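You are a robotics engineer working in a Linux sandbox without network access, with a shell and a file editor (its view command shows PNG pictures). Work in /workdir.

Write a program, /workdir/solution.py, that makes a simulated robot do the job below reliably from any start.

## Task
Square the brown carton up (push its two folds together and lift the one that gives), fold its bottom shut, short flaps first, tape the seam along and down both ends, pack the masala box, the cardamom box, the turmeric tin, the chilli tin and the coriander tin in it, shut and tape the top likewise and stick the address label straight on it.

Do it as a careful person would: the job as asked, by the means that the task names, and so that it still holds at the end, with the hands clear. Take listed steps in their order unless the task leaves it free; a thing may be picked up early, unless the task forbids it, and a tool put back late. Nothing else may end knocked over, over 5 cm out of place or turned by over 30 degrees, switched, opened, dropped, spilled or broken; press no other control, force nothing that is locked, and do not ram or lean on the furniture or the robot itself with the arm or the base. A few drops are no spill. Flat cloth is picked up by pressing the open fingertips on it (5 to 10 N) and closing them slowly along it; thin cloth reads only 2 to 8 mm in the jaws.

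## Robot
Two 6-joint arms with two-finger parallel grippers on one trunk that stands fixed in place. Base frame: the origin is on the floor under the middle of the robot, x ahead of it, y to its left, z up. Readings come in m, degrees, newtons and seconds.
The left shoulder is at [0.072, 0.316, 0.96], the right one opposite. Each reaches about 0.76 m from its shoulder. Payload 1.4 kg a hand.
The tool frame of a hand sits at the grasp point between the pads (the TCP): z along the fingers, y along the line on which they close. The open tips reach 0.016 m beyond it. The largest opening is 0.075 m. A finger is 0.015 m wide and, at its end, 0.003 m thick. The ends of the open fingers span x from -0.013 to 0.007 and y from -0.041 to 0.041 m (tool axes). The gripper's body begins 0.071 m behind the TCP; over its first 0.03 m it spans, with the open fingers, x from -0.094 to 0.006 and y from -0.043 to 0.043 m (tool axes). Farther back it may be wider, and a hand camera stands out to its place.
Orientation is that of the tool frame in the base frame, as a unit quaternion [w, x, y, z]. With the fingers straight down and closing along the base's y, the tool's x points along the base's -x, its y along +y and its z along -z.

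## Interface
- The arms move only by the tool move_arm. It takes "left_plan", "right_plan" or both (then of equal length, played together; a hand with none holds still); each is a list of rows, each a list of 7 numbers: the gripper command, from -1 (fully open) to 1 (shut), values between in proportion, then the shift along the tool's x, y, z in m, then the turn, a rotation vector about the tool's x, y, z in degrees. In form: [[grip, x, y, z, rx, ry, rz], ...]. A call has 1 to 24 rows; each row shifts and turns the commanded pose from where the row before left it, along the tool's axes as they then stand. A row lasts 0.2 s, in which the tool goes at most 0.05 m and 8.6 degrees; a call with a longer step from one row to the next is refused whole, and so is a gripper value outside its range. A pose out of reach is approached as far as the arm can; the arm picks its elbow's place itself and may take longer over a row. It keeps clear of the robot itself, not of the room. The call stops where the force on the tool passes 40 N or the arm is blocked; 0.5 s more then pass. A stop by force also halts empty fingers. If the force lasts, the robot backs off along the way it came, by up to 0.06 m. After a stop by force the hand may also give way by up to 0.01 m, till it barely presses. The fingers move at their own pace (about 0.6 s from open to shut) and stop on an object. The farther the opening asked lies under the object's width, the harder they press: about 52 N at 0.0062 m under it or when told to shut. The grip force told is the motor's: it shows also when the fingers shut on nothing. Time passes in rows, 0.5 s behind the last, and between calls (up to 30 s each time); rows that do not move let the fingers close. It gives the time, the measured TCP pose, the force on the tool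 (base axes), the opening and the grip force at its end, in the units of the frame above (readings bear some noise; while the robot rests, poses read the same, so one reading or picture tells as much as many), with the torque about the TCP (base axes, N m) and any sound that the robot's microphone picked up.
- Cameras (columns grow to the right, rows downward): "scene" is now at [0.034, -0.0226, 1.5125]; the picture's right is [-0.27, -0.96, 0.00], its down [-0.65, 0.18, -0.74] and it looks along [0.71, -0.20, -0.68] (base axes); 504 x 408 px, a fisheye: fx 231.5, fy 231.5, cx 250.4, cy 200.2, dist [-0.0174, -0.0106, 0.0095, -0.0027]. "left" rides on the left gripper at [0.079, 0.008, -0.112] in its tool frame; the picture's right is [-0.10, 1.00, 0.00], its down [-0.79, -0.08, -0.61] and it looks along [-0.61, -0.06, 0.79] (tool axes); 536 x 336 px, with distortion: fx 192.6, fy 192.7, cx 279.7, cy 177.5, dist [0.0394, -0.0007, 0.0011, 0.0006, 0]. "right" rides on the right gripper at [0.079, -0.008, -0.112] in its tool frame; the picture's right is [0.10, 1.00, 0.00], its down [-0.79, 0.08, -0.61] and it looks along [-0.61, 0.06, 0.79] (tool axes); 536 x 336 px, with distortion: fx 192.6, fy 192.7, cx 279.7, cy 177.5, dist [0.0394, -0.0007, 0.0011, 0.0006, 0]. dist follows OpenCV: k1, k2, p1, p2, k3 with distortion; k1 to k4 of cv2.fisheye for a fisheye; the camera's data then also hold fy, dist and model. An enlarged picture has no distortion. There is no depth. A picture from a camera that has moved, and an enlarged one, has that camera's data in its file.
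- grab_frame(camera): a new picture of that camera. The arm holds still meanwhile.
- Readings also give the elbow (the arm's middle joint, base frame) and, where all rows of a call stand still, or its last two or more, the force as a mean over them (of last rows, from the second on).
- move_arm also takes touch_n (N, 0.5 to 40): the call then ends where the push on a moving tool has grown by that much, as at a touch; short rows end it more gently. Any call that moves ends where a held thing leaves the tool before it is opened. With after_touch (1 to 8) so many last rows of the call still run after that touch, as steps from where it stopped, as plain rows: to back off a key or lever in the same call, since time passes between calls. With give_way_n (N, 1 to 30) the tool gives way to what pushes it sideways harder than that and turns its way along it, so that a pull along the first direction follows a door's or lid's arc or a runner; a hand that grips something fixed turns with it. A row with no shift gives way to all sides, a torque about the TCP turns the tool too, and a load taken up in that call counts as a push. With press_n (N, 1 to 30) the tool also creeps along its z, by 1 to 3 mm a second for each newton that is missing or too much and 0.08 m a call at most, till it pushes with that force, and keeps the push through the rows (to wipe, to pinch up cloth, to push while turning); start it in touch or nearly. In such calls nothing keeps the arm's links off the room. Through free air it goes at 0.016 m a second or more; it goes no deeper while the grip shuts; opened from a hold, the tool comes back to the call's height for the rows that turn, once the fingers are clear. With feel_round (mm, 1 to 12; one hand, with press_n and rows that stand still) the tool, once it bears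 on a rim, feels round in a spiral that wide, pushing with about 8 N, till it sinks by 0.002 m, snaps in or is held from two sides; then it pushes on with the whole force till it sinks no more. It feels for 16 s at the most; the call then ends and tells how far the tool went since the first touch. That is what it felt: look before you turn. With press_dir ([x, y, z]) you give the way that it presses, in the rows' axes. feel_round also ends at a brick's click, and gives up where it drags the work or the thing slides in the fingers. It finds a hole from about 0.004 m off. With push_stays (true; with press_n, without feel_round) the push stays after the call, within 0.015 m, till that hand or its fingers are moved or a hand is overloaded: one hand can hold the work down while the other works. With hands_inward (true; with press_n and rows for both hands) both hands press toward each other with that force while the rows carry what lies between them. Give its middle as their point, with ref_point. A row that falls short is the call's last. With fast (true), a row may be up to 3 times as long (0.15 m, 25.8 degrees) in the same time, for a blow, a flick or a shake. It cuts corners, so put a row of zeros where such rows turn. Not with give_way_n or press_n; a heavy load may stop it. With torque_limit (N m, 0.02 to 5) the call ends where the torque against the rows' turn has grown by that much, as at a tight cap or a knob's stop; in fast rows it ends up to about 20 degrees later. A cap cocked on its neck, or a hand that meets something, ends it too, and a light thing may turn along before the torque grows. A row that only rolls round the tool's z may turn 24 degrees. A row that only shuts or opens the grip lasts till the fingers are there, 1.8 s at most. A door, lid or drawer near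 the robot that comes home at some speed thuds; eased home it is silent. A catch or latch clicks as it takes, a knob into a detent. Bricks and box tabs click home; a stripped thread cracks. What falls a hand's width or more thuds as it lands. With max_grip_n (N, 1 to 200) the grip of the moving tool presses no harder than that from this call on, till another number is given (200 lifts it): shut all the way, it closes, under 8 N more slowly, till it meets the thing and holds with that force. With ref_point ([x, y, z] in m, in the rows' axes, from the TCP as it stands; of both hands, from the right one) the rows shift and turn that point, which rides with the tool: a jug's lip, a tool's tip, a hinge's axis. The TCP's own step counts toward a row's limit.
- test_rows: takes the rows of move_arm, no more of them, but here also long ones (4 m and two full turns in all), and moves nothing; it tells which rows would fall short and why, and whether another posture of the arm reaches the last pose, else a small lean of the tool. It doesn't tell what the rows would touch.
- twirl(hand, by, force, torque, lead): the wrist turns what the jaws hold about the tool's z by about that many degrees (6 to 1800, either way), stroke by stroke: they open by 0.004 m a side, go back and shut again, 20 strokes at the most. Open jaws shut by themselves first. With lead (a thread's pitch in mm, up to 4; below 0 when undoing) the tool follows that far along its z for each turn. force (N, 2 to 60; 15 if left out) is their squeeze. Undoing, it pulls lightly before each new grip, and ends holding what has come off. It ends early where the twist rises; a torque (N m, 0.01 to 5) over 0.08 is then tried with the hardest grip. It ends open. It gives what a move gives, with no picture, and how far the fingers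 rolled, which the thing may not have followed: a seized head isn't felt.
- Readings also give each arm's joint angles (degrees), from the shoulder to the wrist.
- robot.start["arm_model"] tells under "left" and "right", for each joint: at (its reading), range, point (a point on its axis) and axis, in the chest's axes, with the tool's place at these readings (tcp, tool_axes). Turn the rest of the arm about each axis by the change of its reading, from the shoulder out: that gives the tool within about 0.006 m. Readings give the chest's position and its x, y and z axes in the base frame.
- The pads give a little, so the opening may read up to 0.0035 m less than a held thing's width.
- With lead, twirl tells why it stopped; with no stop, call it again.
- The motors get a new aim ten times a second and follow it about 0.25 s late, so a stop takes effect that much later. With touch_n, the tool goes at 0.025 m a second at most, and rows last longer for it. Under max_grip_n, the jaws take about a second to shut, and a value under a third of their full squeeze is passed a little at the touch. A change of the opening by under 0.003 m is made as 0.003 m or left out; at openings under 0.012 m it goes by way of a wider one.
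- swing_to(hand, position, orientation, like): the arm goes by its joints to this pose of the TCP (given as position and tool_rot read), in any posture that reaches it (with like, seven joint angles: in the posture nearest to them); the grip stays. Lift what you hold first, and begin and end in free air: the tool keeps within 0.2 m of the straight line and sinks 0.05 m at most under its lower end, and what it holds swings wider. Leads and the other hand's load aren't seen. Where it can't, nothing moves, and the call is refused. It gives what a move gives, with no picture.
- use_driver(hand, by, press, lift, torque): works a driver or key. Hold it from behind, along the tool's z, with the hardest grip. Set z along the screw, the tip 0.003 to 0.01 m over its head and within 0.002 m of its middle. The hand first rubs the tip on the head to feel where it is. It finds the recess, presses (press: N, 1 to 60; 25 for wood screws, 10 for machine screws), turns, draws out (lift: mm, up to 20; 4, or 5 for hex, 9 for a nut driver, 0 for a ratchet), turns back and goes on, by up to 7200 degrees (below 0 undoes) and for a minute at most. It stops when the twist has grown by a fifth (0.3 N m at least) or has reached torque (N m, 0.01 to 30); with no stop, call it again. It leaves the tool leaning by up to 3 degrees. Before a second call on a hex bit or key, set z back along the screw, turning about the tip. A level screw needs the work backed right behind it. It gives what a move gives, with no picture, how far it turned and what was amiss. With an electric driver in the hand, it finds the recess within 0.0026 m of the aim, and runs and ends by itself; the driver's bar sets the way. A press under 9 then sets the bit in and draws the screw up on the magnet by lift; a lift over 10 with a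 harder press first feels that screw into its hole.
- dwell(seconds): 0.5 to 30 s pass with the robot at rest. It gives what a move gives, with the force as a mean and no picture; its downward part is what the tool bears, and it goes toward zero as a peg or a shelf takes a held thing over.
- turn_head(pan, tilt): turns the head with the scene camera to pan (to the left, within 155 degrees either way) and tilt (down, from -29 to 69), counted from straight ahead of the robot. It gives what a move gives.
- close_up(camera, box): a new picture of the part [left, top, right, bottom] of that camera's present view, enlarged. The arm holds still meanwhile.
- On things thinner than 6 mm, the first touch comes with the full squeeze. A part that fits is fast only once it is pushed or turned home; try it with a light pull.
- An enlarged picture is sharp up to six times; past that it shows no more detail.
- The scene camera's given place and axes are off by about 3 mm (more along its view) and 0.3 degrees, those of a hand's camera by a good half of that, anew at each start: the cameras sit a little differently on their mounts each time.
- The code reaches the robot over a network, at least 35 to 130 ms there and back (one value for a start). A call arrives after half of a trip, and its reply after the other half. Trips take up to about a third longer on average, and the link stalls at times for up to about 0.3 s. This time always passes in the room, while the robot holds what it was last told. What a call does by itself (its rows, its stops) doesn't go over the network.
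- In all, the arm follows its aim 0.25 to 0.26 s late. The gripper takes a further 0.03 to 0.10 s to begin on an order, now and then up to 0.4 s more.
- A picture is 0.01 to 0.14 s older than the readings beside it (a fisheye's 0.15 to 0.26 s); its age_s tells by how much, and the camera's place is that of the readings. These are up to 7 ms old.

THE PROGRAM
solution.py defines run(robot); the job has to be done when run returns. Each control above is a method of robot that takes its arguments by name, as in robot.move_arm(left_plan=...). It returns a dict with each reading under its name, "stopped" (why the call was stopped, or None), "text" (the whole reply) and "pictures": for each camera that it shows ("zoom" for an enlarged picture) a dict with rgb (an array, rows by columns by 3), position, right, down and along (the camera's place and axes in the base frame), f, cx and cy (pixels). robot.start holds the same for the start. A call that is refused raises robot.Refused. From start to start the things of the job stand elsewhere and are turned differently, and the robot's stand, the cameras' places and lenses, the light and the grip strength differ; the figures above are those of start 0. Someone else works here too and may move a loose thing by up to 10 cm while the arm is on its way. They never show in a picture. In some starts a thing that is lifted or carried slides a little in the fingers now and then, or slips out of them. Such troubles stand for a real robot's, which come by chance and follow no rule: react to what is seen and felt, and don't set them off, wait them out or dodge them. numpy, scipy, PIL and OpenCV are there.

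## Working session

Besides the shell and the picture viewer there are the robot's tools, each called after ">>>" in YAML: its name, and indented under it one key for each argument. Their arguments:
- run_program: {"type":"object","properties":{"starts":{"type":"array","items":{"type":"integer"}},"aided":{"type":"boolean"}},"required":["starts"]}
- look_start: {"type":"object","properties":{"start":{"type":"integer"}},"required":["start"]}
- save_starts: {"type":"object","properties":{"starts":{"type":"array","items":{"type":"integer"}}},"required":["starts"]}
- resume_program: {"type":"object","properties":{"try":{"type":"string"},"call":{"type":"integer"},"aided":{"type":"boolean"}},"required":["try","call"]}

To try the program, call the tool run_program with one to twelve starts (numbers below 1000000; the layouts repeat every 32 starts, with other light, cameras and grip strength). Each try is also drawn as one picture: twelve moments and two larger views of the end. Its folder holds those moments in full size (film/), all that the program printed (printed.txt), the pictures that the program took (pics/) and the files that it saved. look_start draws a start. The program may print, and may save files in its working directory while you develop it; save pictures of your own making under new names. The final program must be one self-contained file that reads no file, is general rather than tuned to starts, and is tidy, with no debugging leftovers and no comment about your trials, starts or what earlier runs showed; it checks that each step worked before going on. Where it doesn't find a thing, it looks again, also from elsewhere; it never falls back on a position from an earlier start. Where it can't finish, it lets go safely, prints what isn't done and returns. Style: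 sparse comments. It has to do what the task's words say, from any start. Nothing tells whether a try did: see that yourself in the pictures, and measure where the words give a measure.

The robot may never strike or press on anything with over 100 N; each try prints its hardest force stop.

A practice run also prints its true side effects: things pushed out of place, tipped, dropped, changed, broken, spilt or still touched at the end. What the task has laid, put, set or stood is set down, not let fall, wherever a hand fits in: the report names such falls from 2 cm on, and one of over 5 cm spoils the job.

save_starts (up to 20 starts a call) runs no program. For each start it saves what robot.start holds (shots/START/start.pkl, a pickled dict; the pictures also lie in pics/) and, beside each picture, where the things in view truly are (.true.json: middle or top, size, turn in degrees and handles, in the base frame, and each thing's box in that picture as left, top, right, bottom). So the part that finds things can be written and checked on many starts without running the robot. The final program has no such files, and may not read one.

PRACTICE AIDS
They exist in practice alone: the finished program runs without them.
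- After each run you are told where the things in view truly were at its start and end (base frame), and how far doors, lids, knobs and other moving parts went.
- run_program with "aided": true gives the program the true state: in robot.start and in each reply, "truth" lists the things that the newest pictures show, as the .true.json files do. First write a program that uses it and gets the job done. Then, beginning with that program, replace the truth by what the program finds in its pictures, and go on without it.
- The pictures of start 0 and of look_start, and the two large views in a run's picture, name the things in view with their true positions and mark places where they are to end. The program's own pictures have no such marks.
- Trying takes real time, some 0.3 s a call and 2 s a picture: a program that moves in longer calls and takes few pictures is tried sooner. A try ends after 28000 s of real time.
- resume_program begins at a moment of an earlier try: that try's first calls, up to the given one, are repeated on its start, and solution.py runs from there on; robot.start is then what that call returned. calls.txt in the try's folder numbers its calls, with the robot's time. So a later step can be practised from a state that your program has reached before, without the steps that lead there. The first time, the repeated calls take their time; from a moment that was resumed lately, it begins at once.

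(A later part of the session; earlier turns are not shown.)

>>> run_program:
  starts: [230,231,232,233,234,235,236,237,238,239,240,241]
  aided: true

```text
start 230: the program ran to its end; ended at 1095 s after 529 calls; force stops 0; side effects: masala box was dropped, not set down; cardamom box was dropped, not set down; masala box was let fall 10 cm into its place; cardamom box was let fall 12 cm into its place; picture: runs/152_start230/film.png
truly, at the start (base frame, m): brown carton middle [0.405, -0.033, 0.742], turned -95.0 degrees; masala box middle [0.421, 0.157, 0.758], turned -46.0 degrees; brown carton inside top [0.36, -0.029, 0.818], turned -95.0 degrees; cardamom box middle [0.546, 0.301, 0.758], turned 69.0 degrees; turmeric tin middle [0.3, 0.215, 0.76], turned 57.0 degrees; chilli tin middle [0.431, 0.343, 0.76], turned -167.0 degrees; coriander tin middle [0.564, 0.181, 0.76], turned -154.0 degrees; address label middle [0.433, -0.562, 0.815], turned -62.0 degrees; brown carton front bottom flap middle [0.316, -0.025, 0.742], turned to 0.0 degrees (shut 90.0, open 0.0); brown carton left bottom flap middle [0.324, 0.01, 0.748], turned to 0.0 degrees (shut 90.0, open 0.0); brown carton back bottom flap middle [0.302, -0.174, 0.751], turned to 0.0 degrees (shut 90.0, open 0.0); brown carton left wall middle [0.408, 0.002, 0.748], turned to 2.0 degrees (shut 90.0, open 0.0); brown carton back wall middle [0.391, -0.183, 0.751], turned to 178.0 degrees (shut 90.0, open 0.0); brown carton left top flap middle [0.493, -0.006, 0.748], turned to 0.0 degrees (shut 90.0, open 0.0); brown carton front top flap middle [0.493, -0.042, 0.742], turned to 0.0 degrees (shut 90.0, open 0.0); brown carton back top flap middle [0.479, -0.191, 0.751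], turned to 0.0 degrees (shut 90.0, open 0.0)
truly, at the end (base frame, m): brown carton middle [0.489, 0.105, 0.792], turned -33.0 degrees; masala box middle [0.474, -0.015, 0.765], turned -34.0 degrees; brown carton inside top [0.447, 0.041, 0.748], turned -33.0 degrees; cardamom box middle [0.496, 0.035, 0.765], turned -34.0 degrees; turmeric tin middle [0.329, 0.389, 0.76], turned 99.0 degrees; chilli tin middle [0.436, 0.375, 0.76], turned -162.0 degrees; coriander tin middle [0.485, 0.465, 0.76], turned 166.0 degrees; address label middle [0.433, -0.562, 0.815], turned -62.0 degrees
truly, parts that move: brown carton front bottom flap turns from 90 (shut) to 0 (open) degrees: 0 at the start, -4.3 to 90.4 on the way, 90.2 at the end; brown carton left bottom flap turns from 90 (shut) to 0 (open) degrees: 0 at the start, -0.1 to 172 on the way, 90.9 at the end; brown carton back bottom flap turns from 90 (shut) to 0 (open) degrees: 0 at the start, -21.3 to 90.5 on the way, 90.2 at the end; brown carton left wall turns from 90 (shut) to 0 (open) degrees: 2 at the start, 2 to 135 on the way, 87.5 at the end; brown carton back wall turns from 90 (shut) to 0 (open) degrees: 178 at the start, 45 to 178 on the way, 92.5 at the end; brown carton left top flap turns from 90 (shut) to 0 (open) degrees: 0 at the start, -75.8 to 0.2 on the way, -36.5 at the end; brown carton front top flap turns from 90 (shut) to 0 (open) degrees: 0 at the start, -75.9 to 3.3 on the way, -37.8 at the end; brown carton back top flap turns from 90 (shut) to 0 (open) degrees: 0 at the start, -83.4 to 1.5 on the way, -42.2 at the end
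FAILED pack the cardamom box is not in its place in the carton

start 231: the program ran to its end; ended at 1087 s after 491 calls; force stops 0; side effects: cardamom box was dropped, not set down; cardamom box was let fall 11 cm into its place; picture: runs/152_start231/film.png
truly, at the start (base frame, m): brown carton middle [0.415, 0.075, 0.742], turned -90.0 degrees; masala box middle [0.546, 0.409, 0.758], turned -145.0 degrees; brown carton inside top [0.37, 0.075, 0.818], turned -90.0 degrees; cardamom box middle [0.598, 0.136, 0.758], turned -42.0 degrees; turmeric tin middle [0.441, 0.463, 0.76], turned 123.0 degrees; chilli tin middle [0.305, 0.339, 0.76], turned 51.0 degrees; coriander tin middle [0.448, 0.237, 0.76], turned -94.0 degrees; address label middle [0.405, -0.43, 0.815], turned -90.0 degrees; label feeder middle [0.431, -0.43, 0.777], turned -90.0 degrees; red tape gun middle [0.438, -0.281, 0.769], turned 2.0 degrees; brown carton left bottom flap middle [0.33, 0.11, 0.748], turned to 0.0 degrees (shut 90.0, open 0.0); brown carton left wall middle [0.415, 0.11, 0.748], turned to 2.0 degrees (shut 90.0, open 0.0); brown carton right bottom flap middle [0.33, -0.11, 0.744], turned to -0.0 degrees (shut 90.0, open 0.0); brown carton right wall middle [0.415, -0.11, 0.744], turned to 2.0 degrees (shut 90.0, open 0.0); brown carton left top flap middle [0.5, 0.11, 0.748], turned to 0.0 degrees (shut 90.0, open 0.0); brown carton front bottom flap middle [0.326, 0.075, 0.742], turned to 0.0 degrees (shut 90.0, open 0.0)
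truly, at the end (base frame, m): brown carton middle [0.475, 0.099, 0.792], turned -19.0 degrees; masala box middle [0.504, 0.006, 0.765], turned 161.0 degrees; brown carton inside top [0.45, 0.026, 0.748], turned -19.0 degrees; cardamom box middle [0.527, 0.054, 0.765], turned -18.0 degrees; turmeric tin middle [0.441, 0.463, 0.76], turned 123.0 degrees; chilli tin middle [0.305, 0.339, 0.76], turned 51.0 degrees; coriander tin middle [0.342, 0.436, 0.76], turned -58.0 degrees; address label middle [0.405, -0.43, 0.815], turned -90.0 degrees
truly, parts that move: brown carton left bottom flap turns from 90 (shut) to 0 (open) degrees: 0 at the start, 0 to 172 on the way, 92.4 at the end; brown carton left wall turns from 90 (shut) to 0 (open) degrees: 2 at the start, 2 to 135 on the way, 87.4 at the end; brown carton right bottom flap turns from 90 (shut) to 0 (open) degrees: -0 at the start, -0.2 to 172 on the way, 90 at the end; brown carton right wall turns from 90 (shut) to 0 (open) degrees: 2 at the start, 2 to 106.1 on the way, 87.4 at the end; brown carton left top flap turns from 90 (shut) to 0 (open) degrees: 0 at the start, -73.7 to 0.2 on the way, -35.6 at the end; brown carton front bottom flap turns from 90 (shut) to 0 (open) degrees: 0 at the start, -5.8 to 90.5 on the way, 90.3 at the end; brown carton back bottom flap turns from 90 (shut) to 0 (open) degrees: 0 at the start, -22.7 to 90.5 on the way, 90.3 at the end; brown carton back wall turns from 90 (shut) to 0 (open) degrees: 178 at the start, 45 to 178 on the way, 92.6 at the end
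FAILED pack the cardamom box is not in its place in the carton

start 232: the program ran to its end; ended at 1073 s after 507 calls; force stops 0; side effects: cardamom box was dropped, not set down; cardamom box was let fall 11 cm into its place; picture: runs/152_start232/film.png
truly, at the start (base frame, m): brown carton middle [0.387, 0.043, 0.742], turned -80.0 degrees; masala box middle [0.401, 0.398, 0.758], turned -156.0 degrees; brown carton inside top [0.343, 0.035, 0.818], turned -80.0 degrees; cardamom box middle [0.584, 0.302, 0.758], turned 114.0 degrees; turmeric tin middle [0.489, 0.234, 0.76], turned -144.0 degrees; chilli tin middle [0.385, 0.303, 0.76], turned -52.0 degrees; coriander tin middle [0.598, 0.011, 0.76], turned -5.0 degrees; address label middle [0.361, -0.486, 0.815], turned -98.0 degrees; label feeder middle [0.386, -0.49, 0.777], turned -98.0 degrees; red tape gun middle [0.438, -0.331, 0.769], turned 2.0 degrees; brown carton right bottom flap middle [0.335, -0.154, 0.744], turned to -0.0 degrees (shut 90.0, open 0.0); brown carton back bottom flap middle [0.325, -0.12, 0.751], turned to 0.0 degrees (shut 90.0, open 0.0); brown carton right wall middle [0.419, -0.14, 0.744], turned to 2.0 degrees (shut 90.0, open 0.0); brown carton back wall middle [0.413, -0.105, 0.751], turned to 178.0 degrees (shut 90.0, open 0.0); brown carton back top flap middle [0.5, -0.089, 0.751], turned to 0.0 degrees (shut 90.0, open 0.0)
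truly, at the end (base frame, m): brown carton middle [0.496, 0.107, 0.792], turned -28.0 degrees; masala box middle [0.504, -0.019, 0.765], turned 153.0 degrees; brown carton inside top [0.46, 0.039, 0.748], turned -28.0 degrees; cardamom box middle [0.529, 0.037, 0.765], turned -28.0 degrees; turmeric tin middle [0.294, 0.553, 0.76], turned -89.0 degrees; chilli tin middle [0.293, 0.446, 0.76], turned -11.0 degrees; coriander tin middle [0.54, 0.379, 0.76], turned 44.0 degrees; address label middle [0.361, -0.486, 0.815], turned -98.0 degrees; label feeder middle [0.386, -0.49, 0.777], turned -98.0 degrees
truly, parts that move: brown carton right bottom flap turns from 90 (shut) to 0 (open) degrees: -0 at the start, -0.6 to 172 on the way, 89.9 at the end; brown carton back bottom flap turns from 90 (shut) to 0 (open) degrees: 0 at the start, -28.5 to 90.5 on the way, 90.2 at the end; brown carton right wall turns from 90 (shut) to 0 (open) degrees: 2 at the start, 2 to 101.7 on the way, 87.4 at the end; brown carton back wall turns from 90 (shut) to 0 (open) degrees: 178 at the start, 45 to 178 on the way, 92.6 at the end; brown carton back top flap turns from 90 (shut) to 0 (open) degrees: 0 at the start, -78.5 to 2.2 on the way, -30.6 at the end; brown carton left bottom flap turns from 90 (shut) to 0 (open) degrees: 0 at the start, 0 to 172 on the way, 92.9 at the end; brown carton front bottom flap turns from 90 (shut) to 0 (open) degrees: 0 at the start, -3.8 to 90.5 on the way, 90.2 at the end; brown carton left wall turns from 90 (shut) to 0 (open) degrees: 2 at the start, 2 to 135 on the way, 87.4 at the end
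FAILED pack the cardamom box is not in its place in the carton

start 233: the program ran to its end; ended at 1106 s after 522 calls; force stops 0; side effects: turmeric tin was dropped, not set down; turmeric tin was let fall 11 cm into its place; picture: runs/152_start233/film.png
truly, at the start (base frame, m): brown carton middle [0.349, 0.067, 0.742], turned -60.0 degrees; masala box middle [0.557, 0.134, 0.758], turned -92.0 degrees; brown carton inside top [0.31, 0.045, 0.818], turned -60.0 degrees; cardamom box middle [0.511, 0.26, 0.758], turned 78.0 degrees; turmeric tin middle [0.226, 0.338, 0.76], turned 32.0 degrees; chilli tin middle [0.391, 0.3, 0.76], turned 45.0 degrees; coriander tin middle [0.252, 0.466, 0.76], turned -110.0 degrees; brown carton front bottom flap middle [0.272, 0.023, 0.742], turned to 0.0 degrees (shut 90.0, open 0.0); brown carton left bottom flap middle [0.258, 0.056, 0.748], turned to 0.0 degrees (shut 90.0, open 0.0); brown carton back bottom flap middle [0.345, -0.107, 0.751], turned to 0.0 degrees (shut 90.0, open 0.0); brown carton left wall middle [0.332, 0.098, 0.748], turned to 2.0 degrees (shut 90.0, open 0.0); brown carton back wall middle [0.423, -0.063, 0.751], turned to 178.0 degrees (shut 90.0, open 0.0); brown carton left top flap middle [0.405, 0.14, 0.748], turned to 0.0 degrees (shut 90.0, open 0.0); brown carton front top flap middle [0.426, 0.111, 0.742], turned to 0.0 degrees (shut 90.0, open 0.0); brown carton back top flap middle [0.5, -0.019, 0.751], turned to 0.0 degrees (shut 90.0, open 0.0); red tape gun middle [0.388, -0.281, 0.769], turned 2.0 degrees
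truly, at the end (base frame, m): brown carton middle [0.446, 0.104, 0.792], turned -24.0 degrees; masala box middle [0.458, -0.025, 0.765], turned 156.0 degrees; brown carton inside top [0.415, 0.034, 0.748], turned -24.0 degrees; cardamom box middle [0.487, 0.037, 0.765], turned -23.0 degrees; turmeric tin middle [0.337, 0.035, 0.768], turned -16.0 degrees; chilli tin middle [0.385, 0.419, 0.76], turned 65.0 degrees; coriander tin middle [0.252, 0.466, 0.76], turned -110.0 degrees; address label middle [0.325, -0.476, 0.815], turned -81.0 degrees; label feeder middle [0.351, -0.472, 0.777], turned -81.0 degrees
truly, parts that move: brown carton front bottom flap turns from 90 (shut) to 0 (open) degrees: 0 at the start, -4.1 to 90.5 on the way, 90.3 at the end; brown carton left bottom flap turns from 90 (shut) to 0 (open) degrees: 0 at the start, -0.9 to 172 on the way, 90 at the end; brown carton back bottom flap turns from 90 (shut) to 0 (open) degrees: 0 at the start, -31.4 to 90.5 on the way, 90.3 at the end; brown carton left wall turns from 90 (shut) to 0 (open) degrees: 2 at the start, 2 to 135 on the way, 87.4 at the end; brown carton back wall turns from 90 (shut) to 0 (open) degrees: 178 at the start, 45 to 178 on the way, 92.6 at the end; brown carton left top flap turns from 90 (shut) to 0 (open) degrees: 0 at the start, -74.4 to 1.3 on the way, -39.3 at the end; brown carton front top flap turns from 90 (shut) to 0 (open) degrees: 0 at the start, -74.5 to 1.6 on the way, -37.6 at the end; brown carton back top flap turns from 90 (shut) to 0 (open) degrees: 0 at the start, -82.3 to 2.4 on the way, -42.3 at the end
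FAILED pack the turmeric tin is not in its place in the carton

start 234: the program ran to its end; ended at 1015 s after 477 calls; force stops 0; side effects: cardamom box was dropped, not set down; cardamom box was let fall 11 cm into its place; picture: runs/152_start234/film.png
truly, at the start (base frame, m): brown carton middle [0.299, 0.005, 0.742], turned -86.0 degrees; masala box middle [0.45, 0.351, 0.758], turned 169.0 degrees; brown carton inside top [0.254, 0.002, 0.818], turned -86.0 degrees; cardamom box middle [0.447, 0.221, 0.758], turned -93.0 degrees; turmeric tin middle [0.349, 0.209, 0.76], turned 146.0 degrees; chilli tin middle [0.287, 0.407, 0.76], turned -92.0 degrees; coriander tin middle [0.589, 0.303, 0.76], turned 146.0 degrees; address label middle [0.345, -0.5, 0.815], turned -75.0 degrees; brown carton back wall middle [0.309, -0.144, 0.751], turned to 178.0 degrees (shut 90.0, open 0.0); brown carton front bottom flap middle [0.21, -0.001, 0.742], turned to 0.0 degrees (shut 90.0, open 0.0); brown carton left wall middle [0.297, 0.04, 0.748], turned to 2.0 degrees (shut 90.0, open 0.0); brown carton back bottom flap middle [0.221, -0.15, 0.751], turned to 0.0 degrees (shut 90.0, open 0.0); brown carton left bottom flap middle [0.212, 0.034, 0.748], turned to 0.0 degrees (shut 90.0, open 0.0); brown carton front top flap middle [0.388, 0.011, 0.742], turned to 0.0 degrees (shut 90.0, open 0.0); brown carton left top flap middle [0.381, 0.046, 0.748], turned to 0.0 degrees (shut 90.0, open 0.0); brown carton back top flap middle [0.398, -0.138, 0.751], turned to 0.0 degrees (shut 90.0, open 0.0)
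truly, at the end (base frame, m): brown carton middle [0.483, 0.111, 0.792], turned -32.0 degrees; masala box middle [0.482, -0.013, 0.765], turned 173.0 degrees; brown carton inside top [0.442, 0.046, 0.748], turned -32.0 degrees; cardamom box middle [0.469, 0.06, 0.764], turned -30.0 degrees; turmeric tin middle [0.304, 0.511, 0.76], turned -156.0 degrees; chilli tin middle [0.287, 0.407, 0.76], turned -92.0 degrees; coriander tin middle [0.589, 0.303, 0.76], turned 146.0 degrees; address label middle [0.345, -0.5, 0.815], turned -75.0 degrees; label feeder middle [0.37, -0.494, 0.777], turned -75.0 degrees
truly, parts that move: brown carton back wall turns from 90 (shut) to 0 (open) degrees: 178 at the start, 45 to 178 on the way, 92.6 at the end; brown carton front bottom flap turns from 90 (shut) to 0 (open) degrees: 0 at the start, -4.1 to 90.5 on the way, 90.2 at the end; brown carton left wall turns from 90 (shut) to 0 (open) degrees: 2 at the start, 2 to 135 on the way, 87.4 at the end; brown carton back bottom flap turns from 90 (shut) to 0 (open) degrees: 0 at the start, -27.4 to 90.5 on the way, 90.2 at the end; brown carton left bottom flap turns from 90 (shut) to 0 (open) degrees: 0 at the start, -0.5 to 172 on the way, 93.5 at the end; brown carton front top flap turns from 90 (shut) to 0 (open) degrees: 0 at the start, -75.1 to 1.5 on the way, -36.2 at the end; brown carton left top flap turns from 90 (shut) to 0 (open) degrees: 0 at the start, -73.8 to 1.4 on the way, -35.9 at the end; brown carton back top flap turns from 90 (shut) to 0 (open) degrees: 0 at the start, -76.1 to 1.3 on the way, -36.7 at the end
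FAILED pack the cardamom box is not in its place in the carton

start 235: the program ran to its end; ended at 1103 s after 533 calls; force stops 3, the hardest at 66 N; side effects: masala box was dropped, not set down; turmeric tin was dropped, not set down; masala box was let fall 12 cm into its place; turmeric tin was let fall 10 cm into its place; picture: runs/152_start235/film.png
truly, at the start (base frame, m): brown carton middle [0.432, 0.021, 0.742], turned -87.0 degrees; masala box middle [0.469, 0.297, 0.758], turned 10.0 degrees; brown carton inside top [0.387, 0.019, 0.818], turned -87.0 degrees; cardamom box middle [0.601, 0.085, 0.758], turned 123.0 degrees; turmeric tin middle [0.305, 0.284, 0.76], turned 89.0 degrees; chilli tin middle [0.316, 0.401, 0.76], turned -156.0 degrees; coriander tin middle [0.417, 0.202, 0.76], turned -26.0 degrees; address label middle [0.452, -0.529, 0.815], turned -67.0 degrees; brown carton back bottom flap middle [0.35, -0.133, 0.751], turned to 0.0 degrees (shut 90.0, open 0.0); brown carton front bottom flap middle [0.343, 0.017, 0.742], turned to 0.0 degrees (shut 90.0, open 0.0); brown carton left bottom flap middle [0.345, 0.052, 0.748], turned to 0.0 degrees (shut 90.0, open 0.0); brown carton left wall middle [0.43, 0.056, 0.748], turned to 2.0 degrees (shut 90.0, open 0.0); brown carton back wall middle [0.439, -0.128, 0.751], turned to 178.0 degrees (shut 90.0, open 0.0); brown carton left top flap middle [0.515, 0.061, 0.748], turned to 0.0 degrees (shut 90.0, open 0.0); brown carton back top flap middle [0.528, -0.124, 0.751], turned to 0.0 degrees (shut 90.0, open 0.0); brown carton front top flap middle [0.52, 0.026, 0.742], turned to 0.0 degrees (shut 90.0, open 0.0)
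truly, at the end (base frame, m): brown carton middle [0.422, 0.057, 0.792], turned -33.0 degrees; masala box middle [0.418, -0.045, 0.765], turned -32.0 degrees; brown carton inside top [0.38, -0.007, 0.748], turned -33.0 degrees; cardamom box middle [0.448, 0.003, 0.765], turned 151.0 degrees; turmeric tin middle [0.294, -0.007, 0.768], turned 92.0 degrees; chilli tin middle [0.316, 0.401, 0.76], turned -156.0 degrees; coriander tin middle [0.28, 0.49, 0.76], turned 32.0 degrees; address label middle [0.452, -0.529, 0.815], turned -67.0 degrees
truly, parts that move: brown carton back bottom flap turns from 90 (shut) to 0 (open) degrees: 0 at the start, -29.3 to 90.5 on the way, 90.2 at the end; brown carton front bottom flap turns from 90 (shut) to 0 (open) degrees: 0 at the start, -4.3 to 90.5 on the way, 90.2 at the end; brown carton left bottom flap turns from 90 (shut) to 0 (open) degrees: 0 at the start, 0 to 172 on the way, 89.9 at the end; brown carton left wall turns from 90 (shut) to 0 (open) degrees: 2 at the start, 2 to 135 on the way, 87.4 at the end; brown carton back wall turns from 90 (shut) to 0 (open) degrees: 178 at the start, 45 to 178 on the way, 92.6 at the end; brown carton left top flap turns from 90 (shut) to 0 (open) degrees: 0 at the start, -85.8 to 0.4 on the way, -44.4 at the end; brown carton back top flap turns from 90 (shut) to 0 (open) degrees: 0 at the start, -82.6 to 0.5 on the way, -41.9 at the end; brown carton front top flap turns from 90 (shut) to 0 (open) degrees: 0 at the start, -73.5 to 2.6 on the way, -36.3 at the end
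FAILED pack the turmeric tin is not in its place in the carton

start 236: the program ran to its end; ended at 1421 s after 717 calls; force stops 0; side effects: none; picture: runs/152_start236/film.png
truly, at the start (base frame, m): brown carton middle [0.444, 0.093, 0.742], turned -81.0 degrees; masala box middle [0.468, 0.417, 0.758], turned -133.0 degrees; brown carton inside top [0.4, 0.087, 0.818], turned -81.0 degrees; cardamom box middle [0.628, 0.282, 0.758], turned -38.0 degrees; turmeric tin middle [0.497, 0.304, 0.76], turned -124.0 degrees; chilli tin middle [0.66, 0.133, 0.76], turned -6.0 degrees; coriander tin middle [0.347, 0.267, 0.76], turned 177.0 degrees; address label middle [0.538, -0.506, 0.815], turned -126.0 degrees; brown carton back bottom flap middle [0.379, -0.068, 0.751], turned to 0.0 degrees (shut 90.0, open 0.0); brown carton front bottom flap middle [0.356, 0.08, 0.742], turned to 0.0 degrees (shut 90.0, open 0.0); brown carton left bottom flap middle [0.355, 0.115, 0.748], turned to 0.0 degrees (shut 90.0, open 0.0); brown carton back wall middle [0.466, -0.055, 0.751], turned to 178.0 degrees (shut 90.0, open 0.0); brown carton left wall middle [0.439, 0.128, 0.748], turned to 2.0 degrees (shut 90.0, open 0.0); brown carton left top flap middle [0.523, 0.141, 0.748], turned to 0.0 degrees (shut 90.0, open 0.0); brown carton back top flap middle [0.554, -0.042, 0.751], turned to 0.0 degrees (shut 90.0, open 0.0); brown carton front top flap middle [0.532, 0.106, 0.742], turned to 0.0 degrees (shut 90.0, open 0.0)
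truly, at the end (base frame, m): brown carton middle [0.382, 0.061, 0.792], turned 35.0 degrees; coriander tin middle [0.404, -0.015, 0.767], turned -144.0 degrees; address label middle [0.542, -0.507, 0.815], turned -128.0 degrees; brown carton back top flap middle [0.454, -0.03, 0.843], turned to 90.2 degrees (shut 90.0, open 0.0); brown carton left top flap middle [0.368, -0.041, 0.839], turned to 89.9 degrees (shut 90.0, open 0.0); brown carton front top flap middle [0.404, 0.03, 0.843], turned to 90.2 degrees (shut 90.0, open 0.0); brown carton right top flap middle [0.49, 0.041, 0.839], turned to 89.9 degrees (shut 90.0, open 0.0); brown carton back wall middle [0.476, -0.061, 0.792], turned to 92.5 degrees (shut 90.0, open 0.0); brown carton left wall middle [0.337, -0.064, 0.792], turned to 87.5 degrees (shut 90.0, open 0.0); brown carton right wall middle [0.521, 0.064, 0.792], turned to 87.5 degrees (shut 90.0, open 0.0); red tape gun middle [0.494, -0.33, 0.769], turned 3.0 degrees; leaflet middle [0.842, 0.02, 0.873], turned -94.0 degrees
truly, parts that move: brown carton back bottom flap turns from 90 (shut) to 0 (open) degrees: 0 at the start, -30.4 to 90.5 on the way, 90 at the end; brown carton front bottom flap turns from 90 (shut) to 0 (open) degrees: 0 at the start, -4.1 to 90.5 on the way, 90 at the end; brown carton left bottom flap turns from 90 (shut) to 0 (open) degrees: 0 at the start, -0.2 to 172 on the way, 89.7 at the end; brown carton back wall turns from 90 (shut) to 0 (open) degrees: 178 at the start, 45 to 178 on the way, 92.5 at the end; brown carton left wall turns from 90 (shut) to 0 (open) degrees: 2 at the start, 2 to 135 on the way, 87.5 at the end; brown carton left top flap turns from 90 (shut) to 0 (open) degrees: 0 at the start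, -74 to 124.2 on the way, 89.9 at the end; brown carton back top flap turns from 90 (shut) to 0 (open) degrees: 0 at the start, -79.9 to 90.3 on the way, 90.2 at the end; brown carton front top flap turns from 90 (shut) to 0 (open) degrees: 0 at the start, -72.5 to 90.3 on the way, 90.2 at the end
FAILED stick_label the right hand has no room beside the robot

start 237: the program ran to its end; ended at 1205 s after 563 calls; force stops 0; side effects: masala box was dropped, not set down; masala box was let fall 10 cm into its place; picture: runs/152_start237/film.png
truly, at the start (base frame, m): brown carton middle [0.515, 0.125, 0.742], turned -90.0 degrees; masala box middle [0.437, 0.509, 0.758], turned 112.0 degrees; brown carton inside top [0.47, 0.125, 0.818], turned -90.0 degrees; cardamom box middle [0.701, 0.23, 0.758], turned 124.0 degrees; turmeric tin middle [0.415, 0.367, 0.76], turned -147.0 degrees; chilli tin middle [0.555, 0.395, 0.76], turned -81.0 degrees; coriander tin middle [0.689, 0.036, 0.76], turned -8.0 degrees; address label middle [0.505, -0.38, 0.815], turned -90.0 degrees; label feeder middle [0.531, -0.38, 0.777], turned -90.0 degrees; red tape gun middle [0.539, -0.231, 0.769], turned 2.0 degrees; brown carton right bottom flap middle [0.43, -0.06, 0.744], turned to -0.0 degrees (shut 90.0, open 0.0)
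truly, at the end (base frame, m): brown carton middle [0.429, 0.051, 0.792], turned -14.0 degrees; masala box middle [0.421, -0.079, 0.764], turned -14.0 degrees; brown carton inside top [0.41, -0.024, 0.748], turned -14.0 degrees; cardamom box middle [0.555, 0.511, 0.758], turned -141.0 degrees; turmeric tin middle [0.379, 0.613, 0.76], turned -106.0 degrees; chilli tin middle [0.555, 0.395, 0.76], turned -81.0 degrees; coriander tin middle [0.38, 0.464, 0.76], turned 21.0 degrees; address label middle [0.505, -0.38, 0.815], turned -90.0 degrees
truly, parts that move: brown carton right bottom flap turns from 90 (shut) to 0 (open) degrees: -0 at the start, -0.5 to 172 on the way, 90 at the end; brown carton left bottom flap turns from 90 (shut) to 0 (open) degrees: 0 at the start, 0 to 172 on the way, 92.7 at the end; brown carton front bottom flap turns from 90 (shut) to 0 (open) degrees: 0 at the start, -4.2 to 90.5 on the way, 90.3 at the end; brown carton left wall turns from 90 (shut) to 0 (open) degrees: 2 at the start, 2 to 103.9 on the way, 87.4 at the end; brown carton back bottom flap turns from 90 (shut) to 0 (open) degrees: 0 at the start, -23.4 to 90.5 on the way, 90.3 at the end; brown carton back wall turns from 90 (shut) to 0 (open) degrees: 178 at the start, 45 to 178 on the way, 92.6 at the end; brown carton left top flap turns from 90 (shut) to 0 (open) degrees: 0 at the start, -75.7 to 0.1 on the way, -36.9 at the end; brown carton front top flap turns from 90 (shut) to 0 (open) degrees: 0 at the start, -79.8 to 1.7 on the way, -31.1 at the end
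FAILED pack the masala box is not in its place in the carton

start 238: the program ran to its end; ended at 1973 s after 954 calls; force stops 0; side effects: none; picture: runs/152_start238/film.png
truly, at the start (base frame, m): brown carton middle [0.515, 0.075, 0.742], turned -90.0 degrees; masala box middle [0.608, 0.466, 0.758], turned -94.0 degrees; brown carton inside top [0.47, 0.075, 0.818], turned -90.0 degrees; cardamom box middle [0.425, 0.246, 0.758], turned -176.0 degrees; turmeric tin middle [0.513, 0.424, 0.76], turned 39.0 degrees; chilli tin middle [0.425, 0.464, 0.76], turned 73.0 degrees; coriander tin middle [0.395, 0.382, 0.76], turned 3.0 degrees; address label middle [0.505, -0.43, 0.815], turned -90.0 degrees; label feeder middle [0.531, -0.43, 0.777], turned -90.0 degrees; red tape gun middle [0.538, -0.281, 0.769], turned 2.0 degrees; brown carton right bottom flap middle [0.43, -0.11, 0.744], turned to -0.0 degrees (shut 90.0, open 0.0); brown carton back bottom flap middle [0.426, -0.075, 0.751], turned to 0.0 degrees (shut 90.0, open 0.0); brown carton back wall middle [0.515, -0.075, 0.751], turned to 178.0 degrees (shut 90.0, open 0.0)
truly, at the end (base frame, m): brown carton middle [0.394, 0.071, 0.792], turned 34.0 degrees; coriander tin middle [0.42, -0.005, 0.766], turned 35.0 degrees; address label middle [0.453, -0.016, 0.845], turned -58.0 degrees
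truly, parts that move: brown carton right bottom flap turns from 90 (shut) to 0 (open) degrees: -0 at the start, -0.4 to 172 on the way, 89.8 at the end; brown carton back bottom flap turns from 90 (shut) to 0 (open) degrees: 0 at the start, -23.3 to 90.5 on the way, 90 at the end; brown carton back wall turns from 90 (shut) to 0 (open) degrees: 178 at the start, 45 to 178 on the way, 92.4 at the end; brown carton left bottom flap turns from 90 (shut) to 0 (open) degrees: 0 at the start, -0.6 to 172 on the way, 89.7 at the end; brown carton front bottom flap turns from 90 (shut) to 0 (open) degrees: 0 at the start, -4.1 to 90.5 on the way, 90 at the end; brown carton left wall turns from 90 (shut) to 0 (open) degrees: 2 at the start, 2 to 135 on the way, 87.6 at the end; brown carton left top flap turns from 90 (shut) to 0 (open) degrees: 0 at the start, -74.1 to 111.6 on the way, 90 at the end; brown carton front top flap turns from 90 (shut) to 0 (open) degrees: 0 at the start, -71.2 to 90.3 on the way, 90.3 at the end

start 239: the program ran to its end; ended at 948 s after 453 calls; force stops 0; side effects: masala box was dropped, not set down; masala box was let fall 11 cm into its place; picture: runs/152_start239/film.png
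truly, at the start (base frame, m): brown carton middle [0.431, 0.067, 0.742], turned -58.0 degrees; masala box middle [0.636, 0.187, 0.758], turned -135.0 degrees; brown carton inside top [0.394, 0.043, 0.818], turned -58.0 degrees; cardamom box middle [0.438, 0.385, 0.758], turned -70.0 degrees; turmeric tin middle [0.299, 0.347, 0.76], turned -52.0 degrees; chilli tin middle [0.423, 0.284, 0.76], turned -41.0 degrees; coriander tin middle [0.345, 0.448, 0.76], turned 140.0 degrees; address label middle [0.458, -0.487, 0.815], turned -112.0 degrees; red tape gun middle [0.438, -0.331, 0.769], turned 2.0 degrees; label feeder middle [0.482, -0.497, 0.777], turned -112.0 degrees; brown carton left top flap middle [0.485, 0.142, 0.748], turned to 0.0 degrees (shut 90.0, open 0.0); brown carton left wall middle [0.413, 0.096, 0.748], turned to 2.0 degrees (shut 90.0, open 0.0); brown carton front top flap middle [0.507, 0.114, 0.742], turned to 0.0 degrees (shut 90.0, open 0.0); brown carton left bottom flap middle [0.341, 0.051, 0.748], turned to 0.0 degrees (shut 90.0, open 0.0); brown carton front bottom flap middle [0.356, 0.02, 0.742], turned to 0.0 degrees (shut 90.0, open 0.0); brown carton right bottom flap middle [0.458, -0.135, 0.744], turned to -0.0 degrees (shut 90.0, open 0.0)
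truly, at the end (base frame, m): brown carton middle [0.451, 0.098, 0.792], turned -27.0 degrees; masala box middle [0.425, -0.009, 0.764], turned 145.0 degrees; brown carton inside top [0.417, 0.03, 0.748], turned -27.0 degrees; cardamom box middle [0.438, 0.385, 0.758], turned -70.0 degrees; turmeric tin middle [0.299, 0.347, 0.76], turned -52.0 degrees; chilli tin middle [0.426, 0.508, 0.76], turned 20.0 degrees; coriander tin middle [0.345, 0.448, 0.76], turned 140.0 degrees; address label middle [0.458, -0.487, 0.815], turned -112.0 degrees
truly, parts that move: brown carton left top flap turns from 90 (shut) to 0 (open) degrees: 0 at the start, -79 to 1.3 on the way, -40.2 at the end; brown carton left wall turns from 90 (shut) to 0 (open) degrees: 2 at the start, 2 to 135 on the way, 87.5 at the end; brown carton front top flap turns from 90 (shut) to 0 (open) degrees: 0 at the start, -70.7 to 1.5 on the way, -35 at the end; brown carton left bottom flap turns from 90 (shut) to 0 (open) degrees: 0 at the start, 0 to 172 on the way, 91.9 at the end; brown carton front bottom flap turns from 90 (shut) to 0 (open) degrees: 0 at the start, -4 to 90.5 on the way, 90.3 at the end; brown carton right bottom flap turns from 90 (shut) to 0 (open) degrees: -0 at the start, -1 to 172 on the way, 90 at the end; brown carton back bottom flap turns from 90 (shut) to 0 (open) degrees: 0 at the start, -28.1 to 90.5 on the way, 90.3 at the end; brown carton back wall turns from 90 (shut) to 0 (open) degrees: 178 at the start, 45 to 178 on the way, 92.5 at the end
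FAILED pack the masala box is not in its place in the carton

start 240: the program ran to its end; ended at 1868 s after 892 calls; force stops 2, the hardest at 49 N; side effects: cardamom box on the floor; spice carton front top is still touched; picture: runs/152_start240/film.png
truly, at the start (base frame, m): brown carton middle [0.461, 0.041, 0.742], turned -86.0 degrees; masala box middle [0.44, 0.517, 0.758], turned -88.0 degrees; brown carton inside top [0.417, 0.038, 0.818], turned -86.0 degrees; cardamom box middle [0.684, 0.34, 0.758], turned -21.0 degrees; turmeric tin middle [0.406, 0.28, 0.76], turned 53.0 degrees; chilli tin middle [0.499, 0.299, 0.76], turned -104.0 degrees; coriander tin middle [0.645, 0.072, 0.76], turned 161.0 degrees; address label middle [0.595, -0.447, 0.815], turned -126.0 degrees; brown carton right bottom flap middle [0.391, -0.149, 0.744], turned to -0.0 degrees (shut 90.0, open 0.0); red tape gun middle [0.538, -0.281, 0.769], turned 2.0 degrees; brown carton back bottom flap middle [0.384, -0.115, 0.751], turned to 0.0 degrees (shut 90.0, open 0.0); label feeder middle [0.616, -0.463, 0.777], turned -126.0 degrees; brown carton back wall middle [0.473, -0.108, 0.751], turned to 178.0 degrees (shut 90.0, open 0.0)
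truly, at the end (base frame, m): brown carton middle [0.293, 0.006, 0.892], turned -66.0 degrees; coriander tin middle [0.325, 0.013, 0.769], turned 127.0 degrees; address label middle [0.595, -0.447, 0.815], turned -126.0 degrees; red tape gun middle [0.352, -0.258, 0.769], turned -73.0 degrees
truly, parts that move: brown carton right bottom flap turns from 90 (shut) to 0 (open) degrees: -0 at the start, -0 to 172 on the way, 89.7 at the end; brown carton back bottom flap turns from 90 (shut) to 0 (open) degrees: 0 at the start, -25.7 to 90.5 on the way, 89.8 at the end; brown carton back wall turns from 90 (shut) to 0 (open) degrees: 178 at the start, 45 to 178 on the way, 92.5 at the end; brown carton left bottom flap turns from 90 (shut) to 0 (open) degrees: 0 at the start, 0 to 172 on the way, 89.7 at the end; brown carton front bottom flap turns from 90 (shut) to 0 (open) degrees: 0 at the start, -4.4 to 90.5 on the way, 89.8 at the end; brown carton left wall turns from 90 (shut) to 0 (open) degrees: 2 at the start, 2 to 135 on the way, 87.5 at the end; brown carton left top flap turns from 90 (shut) to 0 (open) degrees: 0 at the start, -78.9 to 108.4 on the way, 87.4 at the end; brown carton front top flap turns from 90 (shut) to 0 (open) degrees: 0 at the start, -78.6 to 90.3 on the way, 8.8 at the end
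FAILED tape_seam2 the carton could not be slid into its place

start 241: the program ran to its end; ended at 1371 s after 646 calls; force stops 0; side effects: chilli tin was dropped, not set down; coriander tin was dropped, not set down; chilli tin was let fall 11 cm into its place; coriander tin was let fall 11 cm into its place; picture: runs/152_start241/film.png
truly, at the start (base frame, m): brown carton middle [0.465, 0.025, 0.742], turned -90.0 degrees; masala box middle [0.57, 0.201, 0.758], turned -77.0 degrees; brown carton inside top [0.42, 0.025, 0.818], turned -90.0 degrees; cardamom box middle [0.698, 0.267, 0.758], turned -117.0 degrees; turmeric tin middle [0.371, 0.303, 0.76], turned 104.0 degrees; chilli tin middle [0.678, 0.163, 0.76], turned -179.0 degrees; coriander tin middle [0.449, 0.427, 0.76], turned 6.0 degrees; address label middle [0.455, -0.48, 0.815], turned -90.0 degrees; brown carton back bottom flap middle [0.376, -0.125, 0.751], turned to 0.0 degrees (shut 90.0, open 0.0); brown carton front bottom flap middle [0.376, 0.025, 0.742], turned to 0.0 degrees (shut 90.0, open 0.0); brown carton left bottom flap middle [0.38, 0.06, 0.748], turned to 0.0 degrees (shut 90.0, open 0.0); brown carton back wall middle [0.465, -0.125, 0.751], turned to 178.0 degrees (shut 90.0, open 0.0); brown carton left wall middle [0.465, 0.06, 0.748], turned to 2.0 degrees (shut 90.0, open 0.0); brown carton back top flap middle [0.554, -0.125, 0.751], turned to 0.0 degrees (shut 90.0, open 0.0); brown carton front top flap middle [0.554, 0.025, 0.742], turned to 0.0 degrees (shut 90.0, open 0.0); brown carton left top flap middle [0.55, 0.06, 0.748], turned to 0.0 degrees (shut 90.0, open 0.0)
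truly, at the end (base frame, m): brown carton middle [0.507, 0.075, 0.792], turned -38.0 degrees; masala box middle [0.493, -0.046, 0.765], turned 144.0 degrees; brown carton inside top [0.46, 0.014, 0.748], turned -38.0 degrees; cardamom box middle [0.527, 0.012, 0.765], turned 145.0 degrees; turmeric tin middle [0.37, 0.023, 0.768], turned 32.0 degrees; chilli tin middle [0.426, 0.083, 0.768], turned -136.0 degrees; coriander tin middle [0.443, 0.027, 0.766], turned -79.0 degrees; address label middle [0.455, -0.48, 0.815], turned -90.0 degrees
truly, parts that move: brown carton back bottom flap turns from 90 (shut) to 0 (open) degrees: 0 at the start, -26.7 to 90.5 on the way, 90 at the end; brown carton front bottom flap turns from 90 (shut) to 0 (open) degrees: 0 at the start, -5.2 to 90.5 on the way, 90 at the end; brown carton left bottom flap turns from 90 (shut) to 0 (open) degrees: 0 at the start, 0 to 172 on the way, 89.7 at the end; brown carton back wall turns from 90 (shut) to 0 (open) degrees: 178 at the start, 45 to 178 on the way, 92.5 at the end; brown carton left wall turns from 90 (shut) to 0 (open) degrees: 2 at the start, 2 to 135 on the way, 87.5 at the end; brown carton back top flap turns from 90 (shut) to 0 (open) degrees: 0 at the start, -76 to 3.7 on the way, -23.2 at the end; brown carton front top flap turns from 90 (shut) to 0 (open) degrees: 0 at the start, -73 to 90.3 on the way, 51.4 at the end; brown carton left top flap turns from 90 (shut) to 0 (open) degrees: 0 at the start, -74.4 to 112.2 on the way, 88.7 at the end
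FAILED shut_top a long flap has not gone home
```

```bash
cd /workdir; for s in 230 231 232 233 234 235 236 237 238 239 240 241; do echo "## $s"; sed -n '/== spread_flaps/,/== pack/p' runs/152_start$s/log.txt | grep -A7 "SLIPPED IN" | grep -v "^--\|AGAIN\|^slot\|seen box\|STOP\|^held\|put l" | sed 's/UPSET pack_one//; s/stopped in row//; s/(left hand): the force on the tool//; s/; the commanded.*//; s/changed by as much as was asked/touch/' | cut -c1-70 | head -14 | tr '\n' '|' | tr -s ' '; echo; done
```

```text
## 230
SLIPPED IN masala box -51,-18 [332. 0.]| inside masala box -54,-19,-1 1 0| TIGHT route left [-0.085 -0.085 -0.085] pick|hover masala box 24 1 20 2| grip l t948 479,-16,767 e 1,0,-1 F -1,1,1 gap 46.4|SLIPPED IN cardamom box -41,26 [330. 0.]| inside cardamom box -44,22,-1 -2 0| TIGHT route left [-0.086 -0.086 -0.085] pick|hover cardamom box 24 -3 9 -1| 4 touch|SLIPPED IN cardamom box -42,25 [328. 0.]| inside cardamom box -44,23,-1 -1 0| TIGHT route left [-0.086 -0.086 -0.085] pick|hover cardamom box 24 0 7 -1|
## 231
SLIPPED IN cardamom box -63,28 [332. 0.]| inside cardamom box -66,30,-1 -2 0| TIGHT route left [-0.082 -0.084 -0.084] pick|hover cardamom box 24 76 77 12| the cardamom box has been moved|SLIPPED IN cardamom box -60,42 [320. 0.]| inside cardamom box -64,51,-1 -1 0| TIGHT route left [-0.087 -0.088 -0.088] pick|hover cardamom box 24 23 24 23| the cardamom box has been moved|SLIPPED IN cardamom box -61,43 [318. 0.]| inside cardamom box -64,51,-1 -1 0| TIGHT route left [-0.087 -0.087 -0.087] pick|hover cardamom box 18 0 7 27|
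## 232
SLIPPED IN cardamom box -60,45 [154. 0.]| inside cardamom box -62,36,-1 1 0| TIGHT route left [-0.085 -0.085 -0.085] pick|hover cardamom box 30 19 23 -3| 5 touch|SLIPPED IN cardamom box -60,46 [333. 0.]| inside cardamom box -62,36,-1 1 0| TIGHT route left [-0.084 -0.087 -0.087] pick|hover cardamom box 24 22 26 -2| the cardamom box has been moved|SLIPPED IN cardamom box -61,48 [333. 0.]| inside cardamom box -63,36,-1 0 0| TIGHT route left [-0.085 -0.088 -0.088] pick|hover cardamom box 24 16 19 -3|
## 233
SLIPPED IN turmeric tin 79,-29 [152. 0.]| inside turmeric tin 72,-32,2 7 0| TIGHT route left [-0.08 -0.082 -0.082] pick|hover turmeric tin 0 0 1000 0| the turmeric tin has been moved|SLIPPED IN turmeric tin 78,-29 [152. 0.]| inside turmeric tin 71,-31,2 8 0| TIGHT route left [-0.084 -0.084 -0.084] pick|hover turmeric tin 0 0 1000 0| the turmeric tin has been moved|SLIPPED IN turmeric tin 78,-29 [152. 0.]| inside turmeric tin 71,-31,2 8 0| TIGHT route left [-0.081 -0.082 -0.082] pick|hover turmeric tin 0 0 1000 0|
## 234
SLIPPED IN cardamom box -13,26 [150. 0.]| inside cardamom box -17,24,-2 0 3| TIGHT route left [-0.084 -0.084 -0.084] pick|hover cardamom box 24 -1 8 -1| 4 touch|SLIPPED IN cardamom box -13,25 [148. 0.]| inside cardamom box -16,22,-2 0 3| TIGHT route left [-0.083 -0.083 -0.082] pick|hover cardamom box 0 0 6 -2| 4 touch|SLIPPED IN cardamom box -13,28 [152. 0.]| inside cardamom box -17,25,-2 1 3| TIGHT route left [-0.085 -0.085 -0.084] pick|hover cardamom box 24 4 18 -2|
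## 235
SLIPPED IN masala box -33,-32 [330. 0.]| inside masala box -37,-31,-1 -1 5| TIGHT route left [-0.085 -0.085 -0.085] pick|hover masala box 24 -8 14 0| grip l t908 442,-21,770 e 0,2,2 F -1,2,7 gap 53.7|SLIPPED IN masala box -37,-37 [324. 0.]| inside masala box -41,-37,-1 -11 5| TIGHT route left [-0.083 -0.084 -0.084] pick|hover masala box 24 -11 16 -2| grip l t935 437,-41,772 e 1,-5,4 F -3,3,8 gap 49.7|SLIPPED IN turmeric tin 77,-43 [151. 0.]| inside turmeric tin 71,-44,2 -56 0| TIGHT route left [-0.066 -0.081 -0.081] pick| 2 passed its limit at 66 N (the readings are from after the stop)|
## 236
SLIPPED IN masala box -43,-9 [150. 0.]| inside masala box -45,-16,0 0 0| TIGHT route left [-0.086 -0.087 -0.087] pick|hover masala box 24 -3 7 -1| grip l t886 459,-11,767 e -2,-2,-1 F -1,1,2 gap 46.8|SLIPPED IN turmeric tin 29,-7 [153. 0.]| inside turmeric tin 27,-11,1 21 8| TIGHT route left [-0.086 -0.086 -0.084] pick|hover turmeric tin 6 -2 7 0| grip l t988 390,24,770 e -5,1,2 F 1,-1,3 gap 52.4|
## 237
SLIPPED IN masala box -21,-46 [332. 0.]| inside masala box -24,-49,-1 1 4| TIGHT route left [-0.086 -0.087 -0.087] pick|hover masala box 24 -39 41 8| the masala box has been moved|SLIPPED IN masala box -21,-46 [158. 0.]| inside masala box -24,-49,-2 1 4| TIGHT route left [-0.086 -0.086 -0.085] pick|hover masala box 12 -27 33 12| the masala box has been moved|SLIPPED IN masala box -21,-45 [340. 0.]| inside masala box -25,-48,-2 1 4| TIGHT route left [-0.087 -0.087 -0.086] pick|hover masala box 24 -40 42 11|
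## 238
SLIPPED IN masala box -18,-33 [333. 0.]| inside masala box -22,-35,-1 1 4| TIGHT route left [-0.086 -0.087 -0.087] pick|hover masala box 18 -17 21 6| grip l t1067 419,-28,768 e 4,0,0 F 0,1,5 gap 54.5|SLIPPED IN masala box -16,-25 [334. 0.]| inside masala box -20,-27,-2 -4 3| TIGHT route left [-0.088 -0.088 -0.087] pick|hover masala box 18 0 10 -2| grip l t1093 418,-31,771 e 2,-1,3 F -2,2,2 gap 52.6|SLIPPED IN turmeric tin 60,-25 [155. 0.]| inside turmeric tin 56,-26,2 37 0| TIGHT route left [-0.085 -0.085 -0.082] pick|hover turmeric tin 0 -2 10 0|
## 239
SLIPPED IN masala box -2,-42 [237. 0.]| inside masala box -26,-26,-1 -6 4| TIGHT route left [-0.085 -0.085 -0.085] pick|hover masala box 12 -99 121 93| the masala box has been moved|SLIPPED IN masala box -3,1 [245. 0.]| inside masala box -26,-26,-1 -6 4| TIGHT route left [-0.087 -0.087 -0.087] pick|hover masala box 18 -1 40 -8| the masala box has been moved|SLIPPED IN masala box -4,2 [239. 0.]| inside masala box -26,-26,-1 -6 4| TIGHT route left [-0.087 -0.087 -0.087] pick|hover masala box 18 1 25 -3|
## 240
SLIPPED IN masala box -5,-21 [334. 0.]| inside masala box -9,-24,0 1 0| TIGHT route left [-0.085 -0.085 -0.085] pick|hover masala box 24 -2 21 -7| grip l t1233 416,1,768 e -10,9,0 F -2,2,12 gap 46.5|SLIPPED IN chilli tin 17,-5 [80. 90.]| inside chilli tin 16,-4,4 23 88| TIGHT route left [-0.082 -0.083 -0.083] pick|hover chilli tin 6 -1 5 0| grip l t1418 417,9,767 e 1,0,-1 F -1,1,3 gap 40.7|
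## 241
SLIPPED IN chilli tin 50,41 [149. 0.]| inside chilli tin 48,36,2 5 0| TIGHT route left [-0.084 -0.084 -0.082] pick|hover chilli tin 0 4 8 0| grip l t1060 424,74,773 e 5,11,5 F 0,3,10 gap 51.6|SLIPPED IN coriander tin 12,-5 [148. 0.]| inside coriander tin 11,-6,0 -32 5| TIGHT route left [-0.086 -0.086 -0.085] pick|hover coriander tin 12 2 5 0| grip l t1147 427,11,769 e -1,2,1 F -3,2,3 gap 52.4|
```

```bash
cd /workdir; ./lg2 152 236 '== turn_box' 22 | cut -c1-200; ./lg2 152 241 '== pack' 62 | cut -c1-160
```

```text
== turn_box @694 t=1393 cpu=106
pinch (45, 0, 1) 1.05
label hover -10,1,0
 label r t1405 500,-472,846 e 10,-4,9 F 2,-1,-2 gap 0.3
HACK label
 peeled r t1411 437,-426,956 e 5,-1,3 F -1,-1,-3 
 T: address label 542,-507,815/-128/0
UPSET lay_label the label is not in the hand
UPSET rest () the right hand has no room beside the robot
UPSET rest () the right hand has no room beside the robot
UPSET rest () the right hand has no room beside the robot
UPSET rest () the right hand has no room beside the robot
FAILED stick_label the right hand has no room beside the robot
 T: bc 382,61/35 btf=90 ftf=90 ltf=90 rtf=90
== pack @559 t=1170 cpu=92
 T: bc 479,71/-32 btf=-37 ltf=112 rtf=115
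short [([ 0.054, -0.013, -0.021]), ([-0.066, -0.008, -0.022])]
 T: bc 479,71/-32 btf=-37 ftf=-36 ltf=58 rtf=60
seen box 438,6 148,0,14,49,-38,-38 err 0,0 0.2 90
 raised l t1220 483,81,902 e 10,11,-9 F 5,8,3 
 raised r t1220 395,-65,908 e -8,-11,-9 F -7,-10,2 
 T: bc 480,73/-33 ltf=58 rtf=60
 T: bc 480,73/-33 btf=-14 ftf=-13 ltf=99 rtf=96
 long l t1239 476,32,889 e -3,3,2 F 0,6,7 
 long r t1239 469,-50,854 e 2,-4,8 F 0,-2,4 
 T: bc 485,66/-35 btf=-14 ftf=53 ltf=99 rtf=94
 shut l t1243 474,19,854 e 2,-16,19 F -5,2,14 
 shut r t1243 470,-47,979 e 3,-1,0 F 0,0,-1 
 T: bc 488,57/-37 btf=-14 ftf=90 ltf=90 rtf=90
UPSET fold_long_over () HACK fold
seen box 447,5 145,0,65,65,47,90 err 0,-1 -0.1 90
 T: bc 491,69/-35 btf=-14 ftf=80 ltf=89 rtf=89
long [([-0.027, 0.028, 0.012])]
 shut l t1274 484,25,853 e 1,-6,18 F 0,3,18 
 shut r t1274 -3,-442,962 e -3,-2,2 F 0,-3,1 gap 25.0
 T: bc 491,69/-35 btf=-14 ftf=90 ltf=90 rtf=90
 T: bc 491,69/-35 btf=-16 ftf=90 ltf=90 rtf=90
long [([ 0.001, -0.027, 0.017])]
 shut l t1284 484,25,853 e 2,-6,18 F 1,4,17 
 shut r t1284 403,-52,843 e -4,-11,5 F -9,-10,27 
 T: bc 491,69/-35 btf=-41 ftf=90 ltf=90 rtf=90
UPSET fold_long_over () a long flap has not gone home
seen box 452,8 145,0,65,65,52,90 err 0,-2 0.4 90
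 T: bc 496,73/-35 btf=-23 ftf=75 ltf=89 rtf=88
long [([-0.026, 0.02 , 0.02 ])]
 shut l t1309 484,21,855 e -5,-14,19 F 1,2,14 
 shut r t1309 2,-446,961 e 2,-6,1 F 0,-3,1 gap 25.0
 T: bc 496,73/-35 btf=-23 ftf=90 ltf=90 rtf=90
 T: bc 496,73/-35 btf=-23 ftf=90 ltf=90 rtf=90
long [([ 0.003, -0.028, 0.018])]
 shut l t1320 484,21,855 e -4,-14,19 F 1,1,14 
 shut r t1320 408,-44,843 e -4,-6,6 F -2,-11,17 
 T: bc 496,73/-35 btf=-47 ftf=90 ltf=90 rtf=90
UPSET fold_long_over () a long flap has not gone home
seen box 453,9 145,0,65,65,52,90 err 0,-2 -0.0 90
 T: bc 497,73/-35 btf=-23 ftf=78 ltf=89 rtf=88
long [([-0.029, 0.022, 0.017])]
 shut l t1345 488,21,854 e -1,-14,18 F -1,2,16 
 shut r t1345 1,-444,963 e 1,-4,3 F 0,-3,2 gap 25.0
 T: bc 497,73/-35 btf=-23 ftf=90 ltf=90 rtf=90
 T: bc 497,73/-35 btf=-23 ftf=90 ltf=90 rtf=90
long [([ 0.003, -0.026, 0.016])]
 shut l t1356 488,21,854 e -1,-14,18 F -3,3,13 
 shut r t1356 408,-43,842 e -5,-6,5 F -3,-13,22 
 T: bc 497,73/-35 btf=-48 ftf=90 ltf=90 rtf=90
UPSET fold_long_over () a long flap has not gone home
seen box 459,12 142,0,65,65,52,90 err -1,-2 0.5 90
FAILED shut_top a long flap has not gone home
 T: bc 507,75/-38
```

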